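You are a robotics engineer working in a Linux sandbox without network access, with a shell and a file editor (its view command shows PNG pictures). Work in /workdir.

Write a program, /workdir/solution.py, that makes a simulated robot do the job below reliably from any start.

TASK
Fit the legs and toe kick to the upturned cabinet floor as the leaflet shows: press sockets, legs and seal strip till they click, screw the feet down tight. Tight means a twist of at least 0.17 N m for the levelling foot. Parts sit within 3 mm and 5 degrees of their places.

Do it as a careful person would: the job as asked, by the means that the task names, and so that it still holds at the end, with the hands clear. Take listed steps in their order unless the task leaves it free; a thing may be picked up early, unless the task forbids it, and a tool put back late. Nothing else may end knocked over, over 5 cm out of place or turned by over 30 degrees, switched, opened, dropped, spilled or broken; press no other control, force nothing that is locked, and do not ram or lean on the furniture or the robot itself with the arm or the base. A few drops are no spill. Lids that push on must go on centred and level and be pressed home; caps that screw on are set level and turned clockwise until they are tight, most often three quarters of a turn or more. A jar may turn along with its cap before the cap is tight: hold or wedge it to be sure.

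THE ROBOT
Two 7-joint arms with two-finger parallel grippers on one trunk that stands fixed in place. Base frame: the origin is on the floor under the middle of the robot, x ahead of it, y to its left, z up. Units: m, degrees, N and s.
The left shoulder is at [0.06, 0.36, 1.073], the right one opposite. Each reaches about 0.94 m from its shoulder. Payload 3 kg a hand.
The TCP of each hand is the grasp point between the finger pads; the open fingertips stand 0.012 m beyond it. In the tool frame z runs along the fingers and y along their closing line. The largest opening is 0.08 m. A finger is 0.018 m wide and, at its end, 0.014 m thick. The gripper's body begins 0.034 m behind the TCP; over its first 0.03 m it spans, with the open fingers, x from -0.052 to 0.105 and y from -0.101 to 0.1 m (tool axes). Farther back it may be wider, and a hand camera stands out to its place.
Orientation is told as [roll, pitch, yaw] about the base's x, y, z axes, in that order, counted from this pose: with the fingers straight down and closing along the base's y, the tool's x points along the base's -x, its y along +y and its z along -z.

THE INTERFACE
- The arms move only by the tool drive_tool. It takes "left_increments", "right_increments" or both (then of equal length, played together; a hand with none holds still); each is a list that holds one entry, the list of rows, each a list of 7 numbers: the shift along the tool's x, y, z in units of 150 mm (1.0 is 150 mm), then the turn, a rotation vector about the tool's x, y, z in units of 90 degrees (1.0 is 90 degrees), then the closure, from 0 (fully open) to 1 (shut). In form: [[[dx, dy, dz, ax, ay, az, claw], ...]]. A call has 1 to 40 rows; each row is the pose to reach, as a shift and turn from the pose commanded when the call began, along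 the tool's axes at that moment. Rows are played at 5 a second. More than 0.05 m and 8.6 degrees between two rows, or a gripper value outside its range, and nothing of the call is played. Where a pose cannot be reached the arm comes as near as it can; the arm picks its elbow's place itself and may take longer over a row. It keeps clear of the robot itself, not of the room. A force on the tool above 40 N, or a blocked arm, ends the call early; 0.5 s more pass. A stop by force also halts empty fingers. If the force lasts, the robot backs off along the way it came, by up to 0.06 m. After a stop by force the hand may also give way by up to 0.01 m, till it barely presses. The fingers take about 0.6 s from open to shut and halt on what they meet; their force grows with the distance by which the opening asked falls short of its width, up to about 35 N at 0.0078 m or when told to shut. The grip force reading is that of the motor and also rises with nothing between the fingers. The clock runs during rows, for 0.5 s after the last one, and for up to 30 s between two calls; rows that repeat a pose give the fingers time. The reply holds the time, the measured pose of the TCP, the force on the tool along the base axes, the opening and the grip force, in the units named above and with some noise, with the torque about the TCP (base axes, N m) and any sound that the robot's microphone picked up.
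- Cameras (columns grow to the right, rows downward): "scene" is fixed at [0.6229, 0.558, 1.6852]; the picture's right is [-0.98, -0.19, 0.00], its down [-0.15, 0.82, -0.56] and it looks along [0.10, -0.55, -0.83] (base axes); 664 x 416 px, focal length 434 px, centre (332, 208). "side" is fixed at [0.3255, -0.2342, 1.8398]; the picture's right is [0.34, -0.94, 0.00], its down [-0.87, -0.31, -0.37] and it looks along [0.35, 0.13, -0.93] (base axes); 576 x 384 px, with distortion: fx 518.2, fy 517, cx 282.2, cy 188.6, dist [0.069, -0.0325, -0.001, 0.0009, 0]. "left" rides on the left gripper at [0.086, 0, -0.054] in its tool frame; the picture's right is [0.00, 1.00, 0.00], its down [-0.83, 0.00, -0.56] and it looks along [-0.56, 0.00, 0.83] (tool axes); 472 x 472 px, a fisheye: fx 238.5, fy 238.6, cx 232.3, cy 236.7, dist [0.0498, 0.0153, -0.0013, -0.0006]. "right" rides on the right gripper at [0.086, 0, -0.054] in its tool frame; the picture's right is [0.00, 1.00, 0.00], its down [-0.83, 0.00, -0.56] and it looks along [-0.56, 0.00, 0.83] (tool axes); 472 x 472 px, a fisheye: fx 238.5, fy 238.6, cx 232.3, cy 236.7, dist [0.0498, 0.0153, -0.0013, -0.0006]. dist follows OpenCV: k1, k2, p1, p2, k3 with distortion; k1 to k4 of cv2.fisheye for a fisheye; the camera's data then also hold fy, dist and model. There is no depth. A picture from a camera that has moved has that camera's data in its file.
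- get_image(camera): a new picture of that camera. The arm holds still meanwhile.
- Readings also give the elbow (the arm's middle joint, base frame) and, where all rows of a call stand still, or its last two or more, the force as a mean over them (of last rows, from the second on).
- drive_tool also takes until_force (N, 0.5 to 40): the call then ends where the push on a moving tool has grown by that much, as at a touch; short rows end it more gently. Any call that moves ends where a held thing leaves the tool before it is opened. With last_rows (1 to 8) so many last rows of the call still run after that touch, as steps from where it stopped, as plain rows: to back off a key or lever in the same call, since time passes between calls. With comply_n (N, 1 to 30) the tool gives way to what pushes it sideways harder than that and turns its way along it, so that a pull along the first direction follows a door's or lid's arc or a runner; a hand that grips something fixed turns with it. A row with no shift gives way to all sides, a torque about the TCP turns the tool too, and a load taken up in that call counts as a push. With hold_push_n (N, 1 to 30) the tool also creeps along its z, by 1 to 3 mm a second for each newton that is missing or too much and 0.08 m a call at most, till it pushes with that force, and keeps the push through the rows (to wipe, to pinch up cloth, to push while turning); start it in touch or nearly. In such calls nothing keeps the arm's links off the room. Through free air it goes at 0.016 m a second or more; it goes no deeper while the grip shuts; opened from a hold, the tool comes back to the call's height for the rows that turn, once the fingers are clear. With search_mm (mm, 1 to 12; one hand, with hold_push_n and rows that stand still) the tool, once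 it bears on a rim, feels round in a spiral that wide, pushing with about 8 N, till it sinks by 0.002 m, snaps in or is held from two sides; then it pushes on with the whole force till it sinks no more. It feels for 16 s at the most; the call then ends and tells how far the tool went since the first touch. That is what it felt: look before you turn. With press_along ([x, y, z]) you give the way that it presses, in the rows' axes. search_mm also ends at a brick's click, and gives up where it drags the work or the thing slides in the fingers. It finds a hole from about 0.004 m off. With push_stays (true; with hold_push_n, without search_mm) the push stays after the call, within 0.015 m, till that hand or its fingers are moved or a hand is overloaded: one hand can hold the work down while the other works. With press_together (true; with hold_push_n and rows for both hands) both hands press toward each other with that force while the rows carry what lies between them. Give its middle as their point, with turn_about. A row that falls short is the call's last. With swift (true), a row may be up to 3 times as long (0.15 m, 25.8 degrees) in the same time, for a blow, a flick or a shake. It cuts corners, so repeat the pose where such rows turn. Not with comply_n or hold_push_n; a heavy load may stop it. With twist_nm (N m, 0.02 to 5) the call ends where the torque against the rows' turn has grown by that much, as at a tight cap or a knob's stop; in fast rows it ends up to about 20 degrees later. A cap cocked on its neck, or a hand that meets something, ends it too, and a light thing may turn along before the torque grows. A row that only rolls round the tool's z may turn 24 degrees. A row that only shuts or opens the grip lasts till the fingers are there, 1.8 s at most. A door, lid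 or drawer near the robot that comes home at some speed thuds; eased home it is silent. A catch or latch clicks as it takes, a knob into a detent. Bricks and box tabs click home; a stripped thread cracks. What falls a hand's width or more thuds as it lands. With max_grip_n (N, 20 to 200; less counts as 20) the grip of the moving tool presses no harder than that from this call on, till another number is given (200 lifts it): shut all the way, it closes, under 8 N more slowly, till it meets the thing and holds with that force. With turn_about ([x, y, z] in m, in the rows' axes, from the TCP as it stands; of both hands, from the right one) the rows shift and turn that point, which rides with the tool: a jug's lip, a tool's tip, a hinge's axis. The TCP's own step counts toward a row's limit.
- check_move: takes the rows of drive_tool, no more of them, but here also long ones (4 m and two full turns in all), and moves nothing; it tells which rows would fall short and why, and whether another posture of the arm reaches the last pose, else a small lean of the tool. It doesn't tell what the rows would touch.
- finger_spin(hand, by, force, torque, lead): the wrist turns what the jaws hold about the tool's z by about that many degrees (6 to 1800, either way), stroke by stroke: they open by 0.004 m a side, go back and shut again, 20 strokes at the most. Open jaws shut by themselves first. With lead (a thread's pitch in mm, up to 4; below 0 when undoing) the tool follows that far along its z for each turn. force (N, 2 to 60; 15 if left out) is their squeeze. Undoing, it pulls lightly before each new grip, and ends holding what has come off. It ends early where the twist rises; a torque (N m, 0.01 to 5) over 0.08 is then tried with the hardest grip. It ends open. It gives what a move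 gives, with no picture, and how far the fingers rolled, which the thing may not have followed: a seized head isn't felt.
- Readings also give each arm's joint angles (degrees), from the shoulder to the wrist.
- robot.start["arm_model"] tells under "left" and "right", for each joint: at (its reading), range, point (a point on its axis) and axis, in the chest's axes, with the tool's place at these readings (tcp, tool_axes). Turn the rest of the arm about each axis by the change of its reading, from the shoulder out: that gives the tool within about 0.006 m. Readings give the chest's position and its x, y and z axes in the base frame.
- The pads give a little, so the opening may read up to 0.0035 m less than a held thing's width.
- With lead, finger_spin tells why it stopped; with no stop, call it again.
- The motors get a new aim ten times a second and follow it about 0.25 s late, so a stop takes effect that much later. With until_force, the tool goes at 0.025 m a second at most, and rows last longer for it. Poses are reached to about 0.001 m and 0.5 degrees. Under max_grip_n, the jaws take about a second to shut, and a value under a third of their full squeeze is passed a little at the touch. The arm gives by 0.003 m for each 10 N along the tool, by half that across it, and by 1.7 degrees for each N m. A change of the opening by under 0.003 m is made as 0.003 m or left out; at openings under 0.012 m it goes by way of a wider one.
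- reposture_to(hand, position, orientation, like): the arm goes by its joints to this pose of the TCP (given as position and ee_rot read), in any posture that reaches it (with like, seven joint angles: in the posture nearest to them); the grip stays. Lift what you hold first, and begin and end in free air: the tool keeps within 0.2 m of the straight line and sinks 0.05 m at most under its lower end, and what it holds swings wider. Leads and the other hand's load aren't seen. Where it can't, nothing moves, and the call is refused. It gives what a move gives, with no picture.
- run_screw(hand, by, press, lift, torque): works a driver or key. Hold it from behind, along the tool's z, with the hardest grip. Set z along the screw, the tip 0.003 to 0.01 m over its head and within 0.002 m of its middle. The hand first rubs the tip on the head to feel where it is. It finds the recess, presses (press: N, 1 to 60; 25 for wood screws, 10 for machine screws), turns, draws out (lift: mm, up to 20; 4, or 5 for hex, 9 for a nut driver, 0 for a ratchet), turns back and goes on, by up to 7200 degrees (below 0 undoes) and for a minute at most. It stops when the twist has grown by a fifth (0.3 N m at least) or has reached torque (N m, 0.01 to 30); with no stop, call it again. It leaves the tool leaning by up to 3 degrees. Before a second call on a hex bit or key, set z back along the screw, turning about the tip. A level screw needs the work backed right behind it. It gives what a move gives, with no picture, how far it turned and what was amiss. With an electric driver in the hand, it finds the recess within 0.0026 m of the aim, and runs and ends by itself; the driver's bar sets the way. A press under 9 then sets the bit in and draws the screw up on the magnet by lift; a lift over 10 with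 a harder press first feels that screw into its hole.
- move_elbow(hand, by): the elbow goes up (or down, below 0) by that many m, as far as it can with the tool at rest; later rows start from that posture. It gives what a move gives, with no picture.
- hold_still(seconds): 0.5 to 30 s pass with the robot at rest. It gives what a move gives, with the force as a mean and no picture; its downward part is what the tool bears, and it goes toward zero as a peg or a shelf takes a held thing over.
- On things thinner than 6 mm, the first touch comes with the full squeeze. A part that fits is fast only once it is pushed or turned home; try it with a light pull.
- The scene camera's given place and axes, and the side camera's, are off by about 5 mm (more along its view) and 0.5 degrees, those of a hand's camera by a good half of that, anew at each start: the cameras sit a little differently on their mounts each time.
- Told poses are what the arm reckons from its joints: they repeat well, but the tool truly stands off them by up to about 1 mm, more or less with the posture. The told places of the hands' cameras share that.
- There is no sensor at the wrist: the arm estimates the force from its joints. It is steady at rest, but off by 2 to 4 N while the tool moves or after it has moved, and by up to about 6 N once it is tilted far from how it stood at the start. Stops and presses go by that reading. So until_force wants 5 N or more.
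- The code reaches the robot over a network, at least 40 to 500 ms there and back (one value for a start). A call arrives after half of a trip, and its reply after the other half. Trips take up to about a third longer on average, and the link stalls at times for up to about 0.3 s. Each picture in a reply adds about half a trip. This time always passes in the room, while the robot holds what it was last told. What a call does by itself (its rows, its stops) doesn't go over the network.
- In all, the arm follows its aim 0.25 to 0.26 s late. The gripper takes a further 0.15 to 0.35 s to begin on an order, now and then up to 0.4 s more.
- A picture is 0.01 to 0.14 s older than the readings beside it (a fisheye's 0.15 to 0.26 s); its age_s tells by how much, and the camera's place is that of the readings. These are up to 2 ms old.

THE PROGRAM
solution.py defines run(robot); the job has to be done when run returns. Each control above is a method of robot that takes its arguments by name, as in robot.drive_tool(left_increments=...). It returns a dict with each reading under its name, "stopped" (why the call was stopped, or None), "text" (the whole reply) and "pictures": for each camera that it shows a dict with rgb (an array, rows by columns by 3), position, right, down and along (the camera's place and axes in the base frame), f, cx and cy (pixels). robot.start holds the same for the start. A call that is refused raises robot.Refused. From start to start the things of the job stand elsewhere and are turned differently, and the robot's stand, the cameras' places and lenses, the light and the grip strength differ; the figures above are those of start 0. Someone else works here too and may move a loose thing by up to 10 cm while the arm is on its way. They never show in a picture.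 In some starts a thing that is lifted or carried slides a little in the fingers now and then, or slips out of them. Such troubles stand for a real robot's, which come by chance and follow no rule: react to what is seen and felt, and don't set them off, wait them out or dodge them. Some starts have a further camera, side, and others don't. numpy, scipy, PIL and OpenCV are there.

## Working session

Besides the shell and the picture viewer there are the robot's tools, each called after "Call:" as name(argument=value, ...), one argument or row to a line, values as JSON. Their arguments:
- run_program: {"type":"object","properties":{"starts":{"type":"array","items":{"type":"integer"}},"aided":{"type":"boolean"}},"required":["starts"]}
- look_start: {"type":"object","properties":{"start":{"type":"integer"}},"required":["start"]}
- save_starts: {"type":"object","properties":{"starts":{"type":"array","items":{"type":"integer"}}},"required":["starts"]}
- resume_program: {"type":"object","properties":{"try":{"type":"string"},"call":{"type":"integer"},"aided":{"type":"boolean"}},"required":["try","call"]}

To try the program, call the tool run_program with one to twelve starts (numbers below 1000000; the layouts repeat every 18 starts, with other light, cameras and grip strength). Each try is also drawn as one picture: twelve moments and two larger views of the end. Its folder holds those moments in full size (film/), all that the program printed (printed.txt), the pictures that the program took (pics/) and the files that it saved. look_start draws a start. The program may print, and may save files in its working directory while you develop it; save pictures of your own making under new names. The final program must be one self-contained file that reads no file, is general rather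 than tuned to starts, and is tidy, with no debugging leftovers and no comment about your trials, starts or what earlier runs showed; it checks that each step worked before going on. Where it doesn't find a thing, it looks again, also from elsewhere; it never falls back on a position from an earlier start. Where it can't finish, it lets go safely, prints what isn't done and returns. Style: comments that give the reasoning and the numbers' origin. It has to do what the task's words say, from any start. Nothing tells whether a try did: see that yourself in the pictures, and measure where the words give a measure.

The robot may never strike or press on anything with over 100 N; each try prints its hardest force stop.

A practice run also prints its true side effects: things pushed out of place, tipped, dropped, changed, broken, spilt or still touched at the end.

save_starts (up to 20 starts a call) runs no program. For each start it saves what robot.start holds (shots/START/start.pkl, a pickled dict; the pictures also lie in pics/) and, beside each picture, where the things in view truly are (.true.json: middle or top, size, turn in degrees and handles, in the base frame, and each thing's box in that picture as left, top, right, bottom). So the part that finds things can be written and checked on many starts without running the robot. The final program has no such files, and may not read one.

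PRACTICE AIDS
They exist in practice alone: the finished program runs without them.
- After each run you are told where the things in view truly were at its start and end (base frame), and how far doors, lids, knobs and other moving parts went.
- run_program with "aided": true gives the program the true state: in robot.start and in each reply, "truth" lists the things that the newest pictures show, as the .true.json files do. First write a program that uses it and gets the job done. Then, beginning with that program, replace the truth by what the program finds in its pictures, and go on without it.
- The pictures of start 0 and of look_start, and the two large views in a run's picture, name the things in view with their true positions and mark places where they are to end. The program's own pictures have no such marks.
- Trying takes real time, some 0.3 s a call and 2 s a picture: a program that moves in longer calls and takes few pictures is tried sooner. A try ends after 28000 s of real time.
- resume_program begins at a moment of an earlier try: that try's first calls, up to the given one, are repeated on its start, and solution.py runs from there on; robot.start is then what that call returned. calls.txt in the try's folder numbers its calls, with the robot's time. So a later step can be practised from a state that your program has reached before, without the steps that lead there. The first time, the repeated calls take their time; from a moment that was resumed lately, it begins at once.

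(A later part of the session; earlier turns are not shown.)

```bash
cd /workdir/dev; cat src/50_world.py
```

```text
# ---------------------------------------------------------------------------------------------
# What stands where, and which hand poses that leaves free. Costs count in degrees of tilt.
# ---------------------------------------------------------------------------------------------
HOVER = 0.06            # a hand comes to a part from this far back along its fingers
PLAY = 14 * MM          # the jaws open this much wider than the part
LEAST_ROOM = 3 * MM     # the arm's error and the pictures', with a millimetre to spare
STEEPEST_PUSH = 22      # the arm gives unevenly, so a more tilted hand would push sideways


@dataclasses.dataclass(eq=False)
class Grasp:
    """A plan for an arm to take a thing."""
    arm: Arm
    thing: Thing
    held: Thing             # the same in the tool frame
    opening: float          # at which the jaws come to it
    cost: float = 0.0
    square: bool = True     # else the shutting jaws will shove or turn the part

    @property
    def pose(self):
        return self.thing.pose @ inverse(self.held.pose)

    @property
    def hover(self):
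        """Where the hand has a last look at the thing: for a long one higher up, so that an end shows."""
        return self.arm.within_reach(raised(backed(self.pose, HOVER), 0.07 * (self.thing.radius > 0.1)),
                                     FULL_STRETCH)


def clearing(held):
    """The opening at which the jaws come to a part and leave it."""
    return min(held.grip.width * MM + PLAY, OPEN)


def is_upright(thing):
    return thing.pose[2, 2] > 0.95


def hand(pose, opening):
    return Thing(hand_solids(round(opening / MM)), pose)


def from_above(kind, yaw, pitch, handle=None):
    """The upright part in the tool frame, gripped by a hand that is turned so."""
    handle = kind.grips[0].handles[0] if handle is None else handle
    return kind.at(inverse(shift(np.multiply(handle, MM)) @ tool(yaw, pitch) @ shift(-PAD * Z)))


# As a rake the strip is held near one end, pointing on from the fingers; a flatter hand could not
# lay it down again.
RAKE = from_above(STRIP, 180, 33, (-110, 0, 13.5))


def handholds(thing, grip, step=None):
    """The places where the grip takes the part, how far they run, and the closing lines there."""
    poses = [thing.pose @ spin(Z, turn) for turn in range(0, 360, step or grip.step)]
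    rows = [(apply(pose, np.multiply(handle, MM)), pose[:3, :3] @ grip.run * MM,
             pose[:3, :3] @ grip.across * side)
            for pose, handle, side in itertools.product(poses, grip.handles, (1, -1))]
    _, distinct = np.unique(np.round(rows, 4) + 0.0, axis=0, return_index=True)
    return np.array(rows)[np.sort(distinct)].swapaxes(0, 1)


def level_handholds(thing, grip):
    """Those of them that a hand from above can use, with the tool's yaw and roll."""
    points, runs, lines = handholds(thing, grip)
    angles = np.c_[bearing(lines.T) - 90, np.degrees(np.arcsin(lines[:, 2].clip(-1, 1)))]
    level = abs(angles[:, 1]) < min(abs(angles[:, 1]).min() + 12, 46)
    return list(zip(points[level], runs[level], angles[level]))


def jaws_at(point, angles, offset=(0, 0, 0)):
    """The tool pose with that yaw, roll and pitch whose pads' middle is offset so from the point."""
    yaw, roll, pitch = angles
    return shift(point) @ spin(Z, yaw) @ spin(X, roll) @ spin(Y, pitch) @ DOWN @ shift(offset - PAD * Z)


def square_grasps(arm, thing, grip):
    """The ways to take a part without disturbing it."""
    opening = clearing(thing.kind.at(thing.pose, grip))
    # The fingertips must stay off the ground, and off a socket's plate: the hand may go higher.
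    floor = thing.heights()[0] + (20 * MM if thing.kind is SOCKET and is_upright(thing) else 2 * MM)
    for (point, _, (yaw, roll)), pitch in itertools.product(level_handholds(thing, grip), range(-40, 41, 5)):
        pose = jaws_at(point, (yaw, roll, pitch))
        lowest = apply(pose, FINGERTIP * Z)[2] - abs(pose[2, :2]) @ [9 * MM, opening / 2 + 14 * MM]
        lift = max(floor - lowest, 0)
        pose = raised(pose, lift)
        cost = 2 * abs(roll) + abs(pitch) + lift / MM + arm.strain(pose)
        if lift < 6 * MM and cost < np.inf:
            yield Grasp(arm, thing, thing.kind.at(inverse(pose) @ thing.pose, grip), opening, cost)


def rake_grasps(raker, arm, strip, grip):
    """The ways for one of the arms to take the seal strip as a rake."""
    if arm is raker and grip is RAKE.grip and is_upright(strip):
        for end in (0, 180):
            grasp = Grasp(arm, strip, RAKE.at(RAKE.pose @ spin(Z, end)), clearing(RAKE))
            grasp.cost = arm.strain(grasp.pose) + arm.strain(grasp.hover)
            yield grasp


def bite(held):
    """How the shutting jaws would meet a part, from rays cast between them 4 mm apart. Returns the
    opening that clears it and a cost: for a part that they turn or shove before they hold it, and
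    for one that narrows beside the pads, since it may squirt out there."""
    rays = np.stack(np.meshgrid(np.arange(-12, 13, 4), 0, np.arange(-8, 17, 4)), -1)[0] * MM
    jaws = np.array([rays + OPEN / 2 * Y, rays - OPEN / 2 * Y])
    bulge = OPEN / MM * (0.5 - held.entry(jaws, jaws[::-1]).clip(0, 1))     # toward each jaw, in mm
    # A pad covers five rays by five. The middle of these nine places is the one aimed at.
    met = np.lib.stride_tricks.sliding_window_view(bulge, (5, 5), (1, 2)).max((3, 4))
    widths, shove = met.sum(0), abs(met[0, 1, 1] - met[1, 1, 1]) / 2
    askew, narrowing = abs(widths[1, 1] - held.grip.width), (widths[1, 1] - widths).clip(0, 8).mean()
    opening = min(2 * bulge.max() * MM + 8 * MM, OPEN)
    return opening, 2 * askew + (2 + askew / 3) * shove + 20 * narrowing


def in_and_out(pose):
    """A hand comes to a pose along its fingers and leaves it upward."""
    return [backed(pose, d) for d in (0, 0.015, 0.035, HOVER)] + [raised(pose, h) for h in (0.025, 0.05)]


def squared_up(held, opening):
    """A part as the jaws leave it when they have met it askew: centred between them and, if they
    have shut to its width, turned square."""
    points, runs, lines = handholds(held, held.grip, 1 if held.grip.step <= 15 else None)
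    points = (points + np.linspace(-1, 1, 41)[:, None, None] * runs).reshape(-1, 3)
    motion = shift(-points[norm((points - PAD * Z) * [1, 0, 1]).argmin()] * Y)
    if opening / MM < held.grip.width + 2:
        motion = swing(lines[lines[:, 1].argmax()], Y, PAD * Z) @ motion
    return held.at(motion @ held.pose)


def rolled(strip, opening):
    """The ways up that the held seal strip can be. From afar it looks much the same on any side, and
    the jaws may roll it. They read 20 mm on its walls, 18 with a rim sunk in a pad, 22.5 on its slant."""
    way = 1 if opening < 19.2 * MM else 2 if opening > 21.3 * MM else 0
    for roll in ((0,), (90, -90), (132, -132))[way]:
        thing = STRIP.at(strip.pose @ spin(X, bearing(-strip.pose[2, 1:3]) - 90 + roll), STRIP.grips[way])
        old, new = (apply(t.pose, t.corners) for t in (strip, thing))
        yield thing.at(shift((old.max(0) + old.min(0) - new.max(0) - new.min(0)) / 2) @ thing.pose)


class World:
    """What is known of the bench and the things on it."""

    def __init__(self, bench, leaflet):
        self.bench, self.leaflet = bench, leaflet
        self.clutter = np.empty((0, 3))     # points on things that are not part of the job
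        self.loose = []                     # parts that lie about
        self.fitted = {}                    # (kind, station): the part, posed in the panel's frame
        self.done = set()                   # those of them that are also home and tight

    @property
    def panel(self):
        return self.bench.panel

    def assembly(self, keys=None):
        """The fitted parts where they are in the room."""
        return [part.at(self.panel @ part.pose) for key, part in self.fitted.items()
                if keys is None or key in keys]

    def fixtures(self):
        return [Thing(PANEL, self.panel), self.leaflet] + self.assembly()

    def lacking(self, kind):
        """How many parts of the kind are neither fitted nor known to lie somewhere."""
        return kind.count - [t.kind for t in self.loose + list(self.fitted.values())].count(kind)

    def seat(self, kind, station):
        """Where the part belongs. Toe kick and strip have no station."""
        if station is not None:
            return self.panel @ shift(STATIONS[station] + kind.seat * MM * Z)
        in_front = STATIONS[2:].mean(0) - CLIP_Y * MM * X
        return self.panel @ shift(in_front + kind.seat * MM * Z) @ spin(Z, -90)

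    def note_fitted(self, kind, station, proud=0.0):
        """The part is on its seat, or stands that much above it."""
        pose = inverse(self.panel) @ raised(self.seat(kind, station), proud)
        self.fitted[kind, station] = kind.at(pose)

    def guesses(self):
        """Lacking parts as they would stand had they dropped into a vacant seat."""
        return [kind.at(raised(self.seat(kind, station), kind.bears * MM)) for kind, station in STEPS
                if self.lacking(kind) and (kind, station) not in self.fitted]

    def review(self, views):
        """Measures anew the loose parts that the views show well; forgets those that are gone."""
        for thing in list(self.loose):
            others = [other for other in self.loose + self.fixtures() if other is not thing]
            clear = [view for view in views if norm(view.eye - thing.centre) < 0.33
                     and view.shows(thing.core(), others).mean() > 0.7]
            if clear:
                measured, support = judge(clear, thing, others)
                thing.pose = measured.pose
                if support < 0.5:
                    self.loose.remove(thing)

    def cloud(self, without=None):
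        """Points on everything that a hand could meet. The panel's lie 3 mm low, so that a part
        or a fingertip may come down on it; the leaflet's 3 mm near, as it is measured from afar."""
        parts = [thing for thing in self.loose + self.assembly() if thing is not without]
        return np.concatenate([self.clutter, self.leaflet.skin(8 * MM) - 3 * MM * X,
                               Thing(PANEL + CORNER_BLOCKS, raised(self.panel, -3 * MM)).skin(8 * MM)]
                              + [thing.skin(5 * MM) for thing in parts])

    def room(self, poses, opening, cloud, held=None, enough=0.012, least=LEAST_ROOM):
        """The least distance of the hand, and of what it holds, from anything, up to `enough`."""
        solids = hand_solids(round(opening / MM))
        whole, body = Thing(solids, np.eye(4)), Thing(solids[4:], np.eye(4))
        for pose in poses:
            corners = apply(pose, body.corners)
            # One wall stands at the bench's back edge, another 0.1 m beyond its right edge.
            wall = self.bench.low[1] - 0.1
            enough = min(enough, corners[:, 2].min() - self.bench.height - 5 * MM,
                         self.bench.high[0] - corners[:, 0].max(), corners[:, 1].min() - wall)
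            enough = whole.at(pose).gap(cloud, enough)
            if held:
                load = held.at(pose @ held.pose)
                enough = load.gap(cloud, min(enough, apply(load.pose, load.corners)[:, 1].min() - wall))
            if enough < least:
                break
        return enough

    def overpass(self, arm, line, cloud, room):
        """The line of poses, raised where it lacks that much room; None if the arm cannot do so.
        A part is carried no higher than need be: if it slips, it then falls least."""
        opening = arm.opening if arm.held else max(arm.opening, (1 - arm.closure) * OPEN)

        def lifted(pose, height):
            return arm.within_reach(raised(pose, height - pose[2, 3]), FULL_STRETCH)

        def clear(pose):
            lowest = (arm.held.at(pose @ arm.held.pose) if arm.held else hand(pose, opening)).heights()[0]
            return (lowest > self.bench.height + 0.05       # even unseen, no small part is higher
                    and self.room([pose], opening, cloud, arm.held, room, room) >= room)

        needs = []
        for pose in line:
            heights = np.arange(min(line[0][2, 3], line[-1][2, 3]) if arm.held else pose[2, 3], 1.15, 0.015)
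            needs.append(next((height for height in heights if clear(lifted(pose, height))), None))
            if needs[-1] is None:
                return None
        # Up in good time, and down only after the last obstacle.
        needs = maximum_filter1d(needs, 5, mode='nearest')
        heights = np.minimum(np.maximum.accumulate(needs), np.maximum.accumulate(needs[::-1])[::-1])
        way = [lifted(line[i], heights[i]) for i in (*range(0, len(line) - 1, 2), -1)]
        between = arm.path(way, pace=0.015, start=way[0])
        return way if self.room(between, opening, cloud, arm.held, room, room / 2) >= room / 2 else None

    def lifting(self, arm):
        """The way up for a part that has just been gripped. Near the bench's edge it is also drawn
        inward, as far as there is room: if it falls, it should land on the bench."""
        cloud, start = self.cloud(), raised(arm.aim, 6 * MM)
        inward = np.r_[np.clip(self.bench.low + 0.09 - arm.load.centre[:2], 0, 0.06), 0]
        for share in (1, 0.7, 0.4):
            end = shift(share * inward + 0.03 * Z) @ start
            if (self.room(arm.path([end], 0.008, start), arm.opening, cloud, arm.held) > 5 * MM
                    and arm.strain(end) < np.inf):
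                return start, end
        return start, raised(start, 0.03)

    def crowding(self, pose, opening, cloud):
        """A cost for little room on the way to the pose and from it; infinite if that is blocked."""
        room = self.room(in_and_out(pose), opening, cloud)
        return np.inf if room < LEAST_ROOM else 3 * (0.012 - room) / MM

    def hindrance(self, grasp, cloud):
        """The same for a grasp, whose hand must also clear the part itself."""
        own = hand(grasp.pose, grasp.opening).gap(grasp.thing.skin(3 * MM), 0.01)
        if own < 0.5 * MM:
            return np.inf
        return self.crowding(grasp.pose, grasp.opening, cloud)

    def awkward_grasps(self, arm, thing, grip):
        """The best way, if any, to get a far or cramped part out of its corner: anywhere along it,
        askew, or with the edges of the pads. That leaves too much choice for a grid."""
        level, cloud, skin = level_handholds(thing, grip), self.cloud(without=thing), thing.skin(3 * MM)
        cloud = cloud[norm(cloud - thing.centre) < 0.3 + thing.radius]

        def weigh(choice):
            point, run, (yaw, roll) = level[int(choice[0] * len(level)) % len(level)]
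            pose = jaws_at(point + choice[1] * run, choice[2:5] + [yaw, roll, 0], choice[5:] * MM)
            held = thing.kind.at(inverse(pose) @ thing.pose, grip)
            opening, cost = bite(held)
            fingers = hand(pose, opening)
            # What is amiss counts by the millimetre, so that the search is led to where all fits.
            amiss = [arm.stretch(pose) - FULL_STRETCH + 2 * MM,
                     thing.heights()[0] + 2 * MM - fingers.heights()[0],
                     2.5 * MM - fingers.gap(skin, 0.01)]
            amiss.append(4 * MM - self.room(in_and_out(pose), opening, cloud, None, 4 * MM)
                         if max(amiss) < 2 * MM else 0.01)
            cost += min(arm.strain(pose), 200) / 3 + norm(choice[4:] * [0.1, 1, 0, 1])
            cost += 50 * np.maximum(amiss, 0).sum() / MM
            return Grasp(arm, thing, held, opening, cost, square=False)

        if not level or norm(thing.centre - arm.shoulder) > 0.97 + thing.radius:      # beyond all reach
            return []
        # Which hold and where along it; the hand's yaw, roll and pitch; its offset in mm. Jaws turn
        # a small part square as they shut, but not a long one.
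        spans = np.array([1, 1, 35 if thing.radius < 0.1 else 8, 15, 55, 14, 10, 14])
        best = differential_evolution(lambda choice: weigh(choice).cost, np.c_[-spans, spans], seed=0,
                                      popsize=8, maxiter=100, tol=0.03, recombination=0.9, polish=False)
        return [weigh(best.x)] if best.fun < 100 else []

    def seating(self, arm, held, station, cloud=None):
        """The cost and the tool's pose for fitting the held part, and for a foot the degrees that
        it can be turned from there. Without a cloud, a quick lower bound that ignores obstacles."""
        kind, seat = held.kind, self.seat(held.kind, station)
        tilt = angle(held.pose[:3, 2], -Z)
        # A foot is hardly pushed, so its hand may lean farther.
        if tilt > (STEEPEST_PUSH if kind is not FOOT else 37) or held.grip is not kind.grips[0]:
            return np.inf, None, 0
        tilt += 30 * (kind is STRIP and held.centre[0] > 0)     # the camera then sees neither end
        if cloud is None and not kind.period:
            return tilt, None, 0
        options = []
        for turn in range(0, -360, -(kind.period or 15)):       # clockwise
            pose = seat @ spin(Z, turn) @ inverse(held.pose)
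            cost = tilt + arm.strain(pose) + arm.strain(raised(pose, 0.05))
            if cloud is not None and cost < np.inf:
                cost += self.crowding(pose, clearing(held), cloud)
            options.append((cost, pose, 0))
        if kind is FOOT:        # the longer a stroke can be, up to 270 degrees, the fewer it takes
            free = [cost < np.inf for cost, _, _ in options] * 2 + [False]
            spans = [15 * (min(free.index(False, i) - i, 19) - 1) for i in range(len(options))]
            options = [(tilt + cost / 5 + 2000 / span if span >= 30 else np.inf, pose, span)
                       for (cost, pose, _), span in zip(options, spans)]
        return min(options, key=lambda option: option[0])

    def passing(self, giver, taker, held, station, cloud):
        """The cost of handing the part over in the air, the giver's pose, and the taker's grasp."""
        kind, best = held.kind, (np.inf, None, None)
        if held.pose[0, 2] > 0.5 and held.pose[2, 2] < 0.5:     # the giver's camera is in the way
            return best
        givers = hand(np.eye(4), clearing(held)).skin(6 * MM)
        # The taker's jaws close the same way as the giver's, or across them.
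        grip = kind.grips[0]
        yaws = bearing(held.pose[1, :3]) + np.arange(0, 360, 90) if grip.step == 15 else (0, 180)
        for pitch, yaw, handle in itertools.product(sorted(range(-25, 26, 5), key=abs), yaws, grip.handles):
            taken = from_above(kind, yaw, pitch, handle)
            relative = held.pose @ inverse(taken.pose)
            lean = angle(relative[:3, 2], Z) / 2
            if (abs(pitch) + max(lean - 50, 0) > best[0] or lean > 75
                    or min(hand(backed(relative, d), clearing(taken)).gap(givers, 0.01)
                           for d in (0, 0.03, HOVER)) < 5 * MM):
                continue
            # The hands meet from left and right, leaning alike.
            across, up = unit(Z - relative[:3, 2]) * -giver.side, unit(-Z - relative[:3, 2])
            frame = np.eye(4)
            frame[:3, :3] = [np.cross(across, up), across, up]
            for height in (0.13, 0.155, 0.18, 0.21):
                meeting = place(self.panel) + [0, 0.06 * giver.side, height]
                pose = shift(meeting - apply(frame, held.centre)) @ frame
                takes = [backed(pose @ relative, d) for d in (0, HOVER)]
                cost = giver.strain(pose) + taker.strain(takes[0]) + max(lean - 50, 0)
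                if cost < best[0] and min(self.room([pose, backed(pose, HOVER)], clearing(held), cloud, held),
                                          self.room(takes, clearing(taken), cloud)) > 0.01:
                    cost += self.seating(taker, taken, station, cloud)[0]
                    if cost < best[0]:
                        best = cost, pose, Grasp(taker, kind.at(pose @ held.pose), taken, clearing(taken))
                    break
        return best

    def raking(self, arm, held, thing):
        """The tool's poses before and after a stroke with which the held strip draws a far part
        60 mm nearer, or None. The strip hangs steeply: a flat one would wedge a leg."""
        cloud, others = self.cloud(), self.cloud(without=thing)
        ground = thing.centre * [1, 1, 0] + self.bench.height * Z

        def hanging(turn, behind, slope):
            tip = (shift(ground) @ spin(Z, bearing(ground - arm.shoulder) + turn)
                   @ shift(np.array([behind, 0, 7]) * MM) @ spin(Y, slope) @ spin(X, 180))
            ways = [tip @ shift(np.array([-134, 0, -21]) * MM) @ spin(Z, end) @ inverse(held.pose)
                    for end in (0, 180)]
            return max(ways, key=lambda pose: pose[2, 3])

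        for turn, slope in itertools.product((0, 15, -15, 30, -30), range(90, 65, -4)):
            for behind in range(20, 60, 2):
                start, end = hanging(turn, behind, slope), hanging(turn, behind - 70, slope + 15)
                if held.at(start @ held.pose).gap(cloud, 0.01) > 6 * MM:
                    if (arm.strain(start) + arm.strain(end) < 40
                            and self.room([start, end], 0.02, others, held) > LEAST_ROOM):
                        return start, end
                    break
        return None

    def spots(self, kind, near):
        """Flat places to lay a part on, the nearest to a point first. Cramped ones come last, since
        a part may roll or tip. Only a socket may go on the panel, between the stations."""
        bench, cloud = self.bench, self.cloud()
        points = grid(bench.low + 0.02, bench.high - 0.02, bench.height, 0.02).reshape(-1, 3)
        on_panel = bench.on_panel(points, -0.045) & (kind is SOCKET)
        on_panel &= norm(points[:, None, :2] - apply(self.panel, STATIONS)[:, :2]).min(1) > 0.065
        points[on_panel, 2] = self.panel[2, 3]
        standing = cloud[~bench.on_panel(cloud, 0.02) | (cloud[:, 2] > self.panel[2, 3])]
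        room = cKDTree(standing[:, :2]).query(points[:, :2])[0]
        cramped = (room < 0.055) | ~bench.holds(points, 0.065) | (bench.on_panel(points, 0.065) & ~on_panel)
        cost = norm((points - near)[:, :2]) + 3 * np.maximum(0.08 - room, 0) + cramped
        return [points[i] for i in np.argsort(cost)
                if room[i] > 0.025 and (on_panel[i] or not bench.on_panel(points[i], 0.025))]

    def layings(self, arm, held, near, tipping=False):
        """Ways to set the held part down: the tool's pose, and the part as it will then lie.
        Upright is best, if the hand need not lean by over 45 degrees for that. A last resort is
        to set it down just as it hangs, to tip over."""
        kind, cloud, ways = held.kind, self.cloud(), []
        for rest in kind.rests:     # the part's symmetry leaves a choice of poses for the hand
            hold = min((spin(Z, turn) @ inverse(held.pose) for turn in range(0, 360, kind.period or 3)),
                       key=lambda hold: (rest @ hold)[2, 2])
            ways.append((max(angle((rest @ hold)[:3, 2], -Z), 45), rest, hold))
        ways = [way[1:] for way in sorted(ways, key=lambda way: way[0]) if way[0] < 55]
        if tipping:
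            ways = [(DOWN @ held.pose, inverse(held.pose))]
        for (rest, hold), spot in itertools.product(ways, self.spots(kind, near)[::2]):
            parts = [kind.resting(rest, spot, yaw) for yaw in range(0, 360, 15)]
            for laid in sorted(parts, key=lambda laid: arm.strain(laid.pose @ hold)):
                pose = laid.pose @ hold
                if (arm.strain(pose) < 20 and laid.gap(cloud, 0.01) > 2 * MM
                        and self.bench.holds(apply(laid.pose, laid.corners)).all()
                        and self.crowding(pose, min(arm.opening + PLAY, OPEN), cloud) < np.inf):
                    yield pose, laid
```

```bash
cd /workdir/dev; cat src/30_vision.py
```

```text
# ---------------------------------------------------------------------------------------------
# Seeing. Parts are found by colour and then measured by fitting their outlines to the edges.
# ---------------------------------------------------------------------------------------------
CAMERA = shift([0.086, 0, -0.054]) @ spin(Y, -34.2) @ spin(Z, 90)      # in the tool frame, as told


def sample(image, pixels):
    """The image's values at an array of places (column, row) between its pixels."""
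    shape = pixels.shape[:-1] + image.shape[2:]
    if pixels.size == 0:
        return np.zeros(shape)
    flat = pixels.reshape(-1, pixels.shape[-2] if pixels.ndim > 2 else 1, 2)
    return cv2.remap(image, flat.astype(np.float32), None, cv2.INTER_LINEAR).reshape(shape)


def ramp(values, zero, one):
    """A soft threshold: 0 up to one value, 1 from the other on."""
    return np.clip((values - zero) / (one - zero), 0, 1)


class View:
    """One picture of a hand's fisheye camera. `mount` corrects how that sits on the tool."""

    def __init__(self, picture, mount, tool, opening):
        self.told = tool @ CAMERA
        self.remount(mount)
        self.focal = np.array([picture['f'], picture['fy']])
        self.middle = np.array([picture['cx'], picture['cy']])
        self.lens = np.r_[picture['dist'][::-1], 1]
        self.rgb = np.asarray(picture['rgb'], np.float32)
        # The body and the fingers hide things; the camera's own housing does not.
        self.hand = Thing(hand_solids(round(opening / MM))[:5], tool)
        red, green, blue = cv2.split(cv2.GaussianBlur(self.rgb, (0, 0), 0.8))
        bright = (red + green + blue) / 3
        warm = np.log((red + 2) / (blue + 8))       # the unequal offsets make black count as cold
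        tint = np.log((green + 6) ** 2 / (red + 6) / (blue + 6)) / 2
        # Colours count from the brown bench's, which takes out exposure and cast. Then white and
        # grey have a warmth of -0.45 or less, and the green toe kick alone has a tint above 0.
        brown = (red > 1.22 * blue) & (tint > 0.05) & (bright > 12)
        if brown.sum() < 300:
            brown = warm >= np.percentile(warm, 99.8)
        self.bright = bright / max(np.median(bright[brown]), 1)
        self.warm = warm - np.median(warm[brown])
        self.green = ramp(tint - np.median(tint[brown]), 0, 0.06) * ramp(self.warm, -0.12, -0.27)
        # Edges are sought in the logarithms of red, green and blue, and in the warmth.
        tone = np.log(cv2.GaussianBlur(self.rgb, (0, 0), 0.6) + 12)
        self.tone = np.dstack([tone, 1.5 * (tone[..., 0] - tone[..., 2])])

    def remount(self, mount):
        self.pose = self.told @ nudge(mount)
        self.eye = place(self.pose)

    def pixels(self, points):
        """Where the points are in the picture, by OpenCV's fisheye model."""
        ray = (points - self.eye) @ self.pose[:3, :3]
        off = np.hypot(ray[..., 0], ray[..., 1]) + 1e-12
        theta = np.arctan2(off, ray[..., 2])
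        scale = theta * np.polyval(self.lens, np.minimum(theta, 1.5) ** 2) / off
        return ray[..., :2] * scale[..., None] * self.focal + self.middle

    def shows(self, points, others=()):
        """Which points lie inside the picture's circle (61 degrees) and are hidden by nothing."""
        pixels = self.pixels(points)
        size = np.array(self.bright.shape[::-1])
        seen = ((pixels > 4) & (pixels < size - 5)).all(-1)
        seen &= norm((pixels - self.middle) / self.focal) < 1.06
        seen &= self.hand.entry(self.eye, points, 1.2 * MM) > 1
        for other in others:
            seen &= other.entry(self.eye, points, 1.5 * MM) > 1
        return seen

    def onto(self, points, height):
        """Where the rays through the points meet a level plane."""
        rays = points - self.eye
        return self.eye + rays * ((height - self.eye[2]) / np.minimum(rays[..., 2:], -1e-3))


def grid(low, high, height, pitch):
    """Points on a level plane between two corners."""
    x, y = np.meshgrid(np.arange(low[0], high[0], pitch), np.arange(low[1], high[1], pitch),
                       indexing='ij')
    return np.dstack([x, y, np.full_like(x, height)])


def find_holes(view, middle, half):
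    """The middles of round dark spots of a peg hole's size (9.4 mm) on a level plane."""
    pitch = 0.5 * MM
    points = grid(middle - half, middle + half, middle[2], pitch)
    flat = sample(view.rgb, view.pixels(points)).mean(2)
    surround = cv2.morphologyEx(cv2.GaussianBlur(flat, (0, 0), 1.5), cv2.MORPH_CLOSE,
                                cv2.getStructuringElement(cv2.MORPH_ELLIPSE, (33, 33)))
    dark = 1 - flat / (surround + 1)
    # Blur makes a far hole pale, so each spot is measured against its own darkest point.
    dark /= np.maximum(cv2.dilate(cv2.GaussianBlur(dark, (0, 0), 2), np.ones((31, 31))), 0.25)
    _, labels, stats, _ = cv2.connectedComponentsWithStats((dark > 0.55).astype(np.uint8))
    holes = []
    for label, (left, top, width, height, area) in enumerate(stats):
        # A hole is 19 cells wide, and a disc fills 0.79 of its box.
        if 13 <= min(width, height) and max(width, height) <= 28 and area > 0.62 * width * height:
            near = np.s_[max(top - 3, 0):top + height + 3, max(left - 3, 0):left + width + 3]
            weight = ramp(dark[near], 0.3, 0.75)
            weight *= cv2.dilate((labels[near] == label).astype(np.uint8), np.ones((5, 5)))
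            holes.append(np.tensordot(weight, points[near], 2) / weight.sum())
    holes = np.reshape(holes, (-1, 3))
    return holes[view.shows(holes)]


def pair_holes(holes, panel, within):
    """The holes that belong to the panel's pattern, and their numbers in it."""
    distances = norm(holes[:, None, :2] - apply(panel, HOLES)[:, :2])
    known = distances.min(1) < within
    return holes[known], distances.argmin(1)[known]


def match_panel(holes):
    """The pose of the panel, front toward the robot, that explains most holes, and how many."""
    best = None, 0
    for hole, mine, yaw in itertools.product(holes, HOLES, range(-30, 31, 2)):
        panel = shift(hole) @ spin(Z, yaw) @ shift(-mine)
        count = len(set(pair_holes(holes, panel, 6 * MM)[1]))
        if count > best[1]:
            best = panel, count
    return best


def calibrate(views, panel, height=None):
    """The camera's mount and the panel's pose that together explain the holes in all views, or None
    if they do not do so to a third of a pixel. The panel's height may be given."""
    sightings = []
    for view in views:      # the holes are 32 mm apart, so within 13 mm none is taken for the next
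        holes, numbers = pair_holes(find_holes(view, place(panel), 0.17), panel, 13 * MM)
        sightings.append((view, view.pixels(holes), HOLES[numbers]))

    def moved(x):
        rise = x[8] if height is None else height - panel[2, 3]
        return shift([x[6], x[7], rise]) @ panel @ spin(Z, x[9])

    def misfit(x):
        errors = []
        for view, pixels, holes in sightings:
            view.remount(x[:6])
            errors.append(view.pixels(apply(moved(x), holes)) - pixels)
        return np.concatenate(errors).ravel()

    if sum(len(pixels) >= 8 for _, pixels, _ in sightings) < 3:
        return None
    best = least_squares(misfit, np.zeros(10), x_scale=[MM] * 3 + [0.2] * 3 + [MM] * 3 + [0.2],
                         loss='soft_l1', f_scale=0.3)
    return (best.x[:6], moved(best.x)) if np.median(abs(misfit(best.x))) < 0.3 else None


def edge_offsets(view, things, others, window):
    """Seeks the picture's edges within a window (m) round the things' outlines. Returns the points in
    sight, how a shift of each moves it outward in the picture, how far out (pixels) its edge is, how
    clear that is, and the count of all points."""
    rims = []
    for thing in things:
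        spacing = max(norm(thing.centre - view.eye) / view.focal[0] * 3, thing.radius / 40)
        points, out = thing.outline(view.eye, spacing)
        seen = view.shows(points, [other for other in (*things, *others) if other is not thing])
        rims.append((points[seen], out[seen], len(points)))
    points, out = (np.concatenate([rim[i] for rim in rims]) for i in (0, 1))
    pixels = view.pixels(points)
    lens = np.stack([view.pixels(points + 1e-5 * axis) - pixels for axis in (X, Y, Z)], -1) / 1e-5
    along = np.einsum('nij,nj->ni', lens, np.cross(out, unit(points - view.eye)))
    normal = unit(along[:, ::-1] * [1, -1])
    rate = np.einsum('ni,nij->nj', normal, lens)        # pixels along the normal per metre moved
    reach = np.maximum(window * norm(rate), 1.5)[:, None]
    steps = np.arange(-14, 14.1, 0.5)
    profile = sample(view.tone, pixels[:, None] + steps[:, None] * normal[:, None])
    slope = norm(profile[:, 2:] - profile[:, :-2])
    steps = steps[1:-1]
    peak = (slope[:, 1:-1] >= slope[:, :-2]) & (slope[:, 1:-1] > slope[:, 2:])
    # Glints and shadows make edges too; the step from a part to the brown bench counts extra.
    warming = np.clip(profile[:, 4:, 3] - profile[:, :-4, 3], 0, 0.6)
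    near = np.maximum(1 - (steps[1:-1] / reach / 1.3) ** 2, 0)
    merit = (np.minimum(slope[:, 1:-1], 0.5) + warming) * peak * near
    best = merit.argmax(1) + 1
    rows = np.arange(len(best))
    weight = ramp(slope[rows, best], 0.06, 0.2) * (merit.max(1, initial=0) > 0)
    # Logarithms find an edge in light and shade alike, but pull a blurred one to its dark side.
    slope = norm(np.exp(profile[:, 2:, :3]) - np.exp(profile[:, :-2, :3]))
    close = np.clip(best[:, None] + np.arange(-2, 3), 1, len(steps) - 2)
    best = close[rows, slope[rows[:, None], close].argmax(1)]
    before, top, after = (slope[rows, best + i] for i in (-1, 0, 1))
    between = (before - after) / np.minimum(before - 2 * top + after, -1e-6)
    offset = steps[best] + 0.25 * np.clip(between, -1, 1)
    return points, rate, offset, weight, sum(rim[2] for rim in rims)


class Fit:
    """Moves a rigid group of things till their outlines lie on the edges in the views.

    `doubt` says how far (three shifts, three turns, in the pose `axes`) they may be off. The edges are
    sought within ever narrower `windows` (mm), and each round is a robust least-squares step.
    """

    def __init__(self, views, things, doubt, axes, others=(), windows=(5, 4, 3, 2, 1.2, 0.8)):
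        doubt, step = np.asarray(doubt, float), np.zeros(6)
        for window in windows:
            self.motion = axes @ nudge(step) @ inverse(axes)
            now = [thing.at(self.motion @ thing.pose) for thing in things]
            found = [edge_offsets(view, now, others, window * MM) for view in views]
            points, rate, offset, weight = (np.concatenate(c) for c in list(zip(*found))[:4])
            lever = np.cross(points - place(axes), rate)
            slopes = np.c_[rate @ axes[:3, :3], np.radians(lever @ axes[:3, :3])] * doubt
            so_far = np.divide(step, doubt, out=np.zeros(6), where=doubt > 0)
            change = np.zeros(6)
            scale = np.maximum(window * MM * norm(rate), 1.0)
            for tighten in (1, 0.6, 0.4, 0.3):
                # Neighbouring points err together, so each counts as good to a pixel only.
                trust = weight / (1 + ((offset - slopes @ change) / (scale * tighten)) ** 2) ** 2
                normal = slopes.T @ (slopes * trust[:, None]) + np.eye(6)
                change = np.linalg.solve(normal, slopes.T @ (trust * offset) - so_far)
            step = step + change * doubt
        self.step = step
        self.motion = axes @ nudge(step) @ inverse(axes)
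        self.spread = np.sqrt(np.diag(np.linalg.inv(normal))) * doubt
        # The share of the outline that is in sight, and the share of that which lies on an edge
        # to within a pixel or, close up, the 0.35 mm to which the shapes are known.
        self.seen = len(points) / sum(count for *_, count in found)
        close = abs(offset - slopes @ change) < np.maximum(0.35 * MM * norm(rate), 1.0)
        self.support = (weight * close).sum() / max(len(points), 1)


def slid_to_end(view, thing):
    """A seal strip's sides fit wherever it lies along them. Returns it slid, by up to 25 mm, to where
    the end under the camera lies on an edge and the sides' edges stop, if that is clearly better."""
    if thing.kind is not STRIP:
        return None
    axis = thing.pose[:3, 0]
    points, out = thing.outline(view.eye, MM)
    along = (points - thing.centre) @ axis
    last = (abs(along) > 0.122) & (abs(unit(points - view.eye) @ axis) < 0.7) & view.shows(points)
    sides = last & (abs(out @ axis) < 0.05)     # the last 12 mm; as far again beyond, they count against
    points = np.r_[points[last], points[sides] + 14 * MM * np.sign(along[sides])[:, None] * axis]
    out, weights = np.r_[out[last], out[sides]], np.repeat([1, -1], [last.sum(), sides.sum()])
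    slides = np.arange(-25, 25.1, 0.5) * MM
    points = points + slides[:, None, None] * axis
    pixel = norm(points - view.eye)[..., None] / view.focal[0] * out
    outside, inside = (sample(view.tone, view.pixels(points + side * pixel)) for side in (1, -1))
    scores = (ramp(norm(outside - inside), 0.04, 0.3) * view.shows(points)) @ weights
    if scores.max() < max(scores[abs(slides) < 1.6 * MM].max() + 12, 25):
        return None
    return thing.at(shift(slides[scores.argmax()] * axis) @ thing.pose)


def shading_seen(view, thing):
    """From -1 to 1: whether a seal strip, seen from close by, darkens toward the hollow corners that it
    has in this pose. Its outline alone would fit it whichever way up."""
    if thing.kind is not STRIP:
        return 0
    hollow, axis = Thing(HOLLOW_STRIP, thing.pose), thing.pose[:3, 0]
    middle = thing.centre + np.arange(-125, 126, 3)[:, None] * MM * axis
    points = middle + np.arange(-14, 14, 0.25)[:, None, None] * MM * unit(np.cross(middle - view.eye, axis))
    near = norm(middle - view.eye) < 1.5 * norm(middle - view.eye).min()
    points = points[:, near & view.shows(points).all(0)]
    points = points[np.flatnonzero(hollow.entry(view.eye, points[:, :1]) < np.inf)[4:-4]]
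    if points.size == 0:
        return 0
    surface = view.eye + (points[:, :1] - view.eye) * 0.999 * hollow.entry(view.eye, points[:, :1])[..., None]
    fan = np.array([spin(axis, turn)[:3, :3] @ thing.pose[:3, 1] for turn in range(1, 360, 3)])
    sky = np.isinf(hollow.entry(surface + 0 * fan, surface + fan)).mean(1)
    profiles = np.log(sky + 0.1), sample(view.tone[..., 1], view.pixels(points)).mean(1)
    slopes = [unit(gaussian_filter1d(profiles, blur, order=1, mode='nearest')) for blur in (3, 12)]
    return np.mean([expected @ seen for expected, seen in slopes])


def fit_resting(views, thing, others, doubt=10 * MM):
    """Measures a thing that rests on something level: it can only slide and turn."""
    upright_round = thing.kind and thing.kind.period == 0 and abs(thing.pose[2, 2]) > 0.9
    # A wide search can be led astray by a shadow or a glint, so a narrow one competes with it.
    fit = max((Fit(views, [thing], [doubt, doubt, 0, 0, 0, 0 if upright_round else 15], shift(thing.centre),
                   others, windows) for windows in ((5, 4, 3, 2, 1.2, 0.8), (2, 1.2, 0.8))),
              key=lambda fit: fit.support)
    return thing.at(fit.motion @ thing.pose), fit


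def fit_held(view, load, tool, others=()):
    """Measures a part in the fingers of the hand at `tool`, and tells the support for that.

    The jaws leave it three ways to slip: along them, across them, and swivelling between the pads.
    One picture hardly tells its distance, so each such slip has to earn its way by a better fit.
    """
    roll = 2 if load.kind is SOCKET else 0.3        # a socket may also turn on its round collar
    swivel = 5 if load.radius < 0.1 else 1.5
    # The other hand's camera is off by what the two arms disagree: a millimetre or two.
    loose = 1 if apart(view.hand.pose, tool)[0] < MM else 3

    def fitted(across, down, turn):
        slip = np.array([across * MM, 0, down * MM, 0, turn, 0])
        guess = load.at(tool @ nudge(slip) @ inverse(tool) @ load.pose)
        doubt = np.array([1.2 * MM, 0.5 * MM, 1.2 * MM, 0.3, swivel / 5, roll]) * loose
        fit = Fit([view], [guess], doubt, tool, others, (2, 1.2, 0.8) if loose == 1 else (3, 2, 1.2, 0.8))
        size = norm((slip + fit.step) * [1 / MM, 0, 0.7 / MM, 0, 3.5 / swivel, 0])
        return fit.support - min(0.02 * size, 0.2), guess.at(fit.motion @ guess.pose), fit.support

    # The worse the unslipped part fits, the farther off the fit is started again.
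    best = fitted(0, 0, 0)
    for doubtful, scale in ((0.9, 1), (0.6, 2.5), (0.5, 5)):
        if best[0] < doubtful:
            slips = itertools.product((0, 3, -3), (0, 3.5, 7), (0, swivel, -swivel))
            best = max([best] + [fitted(*np.multiply(slip, scale)) for slip in slips],
                       key=lambda entry: entry[0])
    load = not others and slid_to_end(view, best[1])
    return (fitted(0, 0, 0) if load else best)[1:]
```

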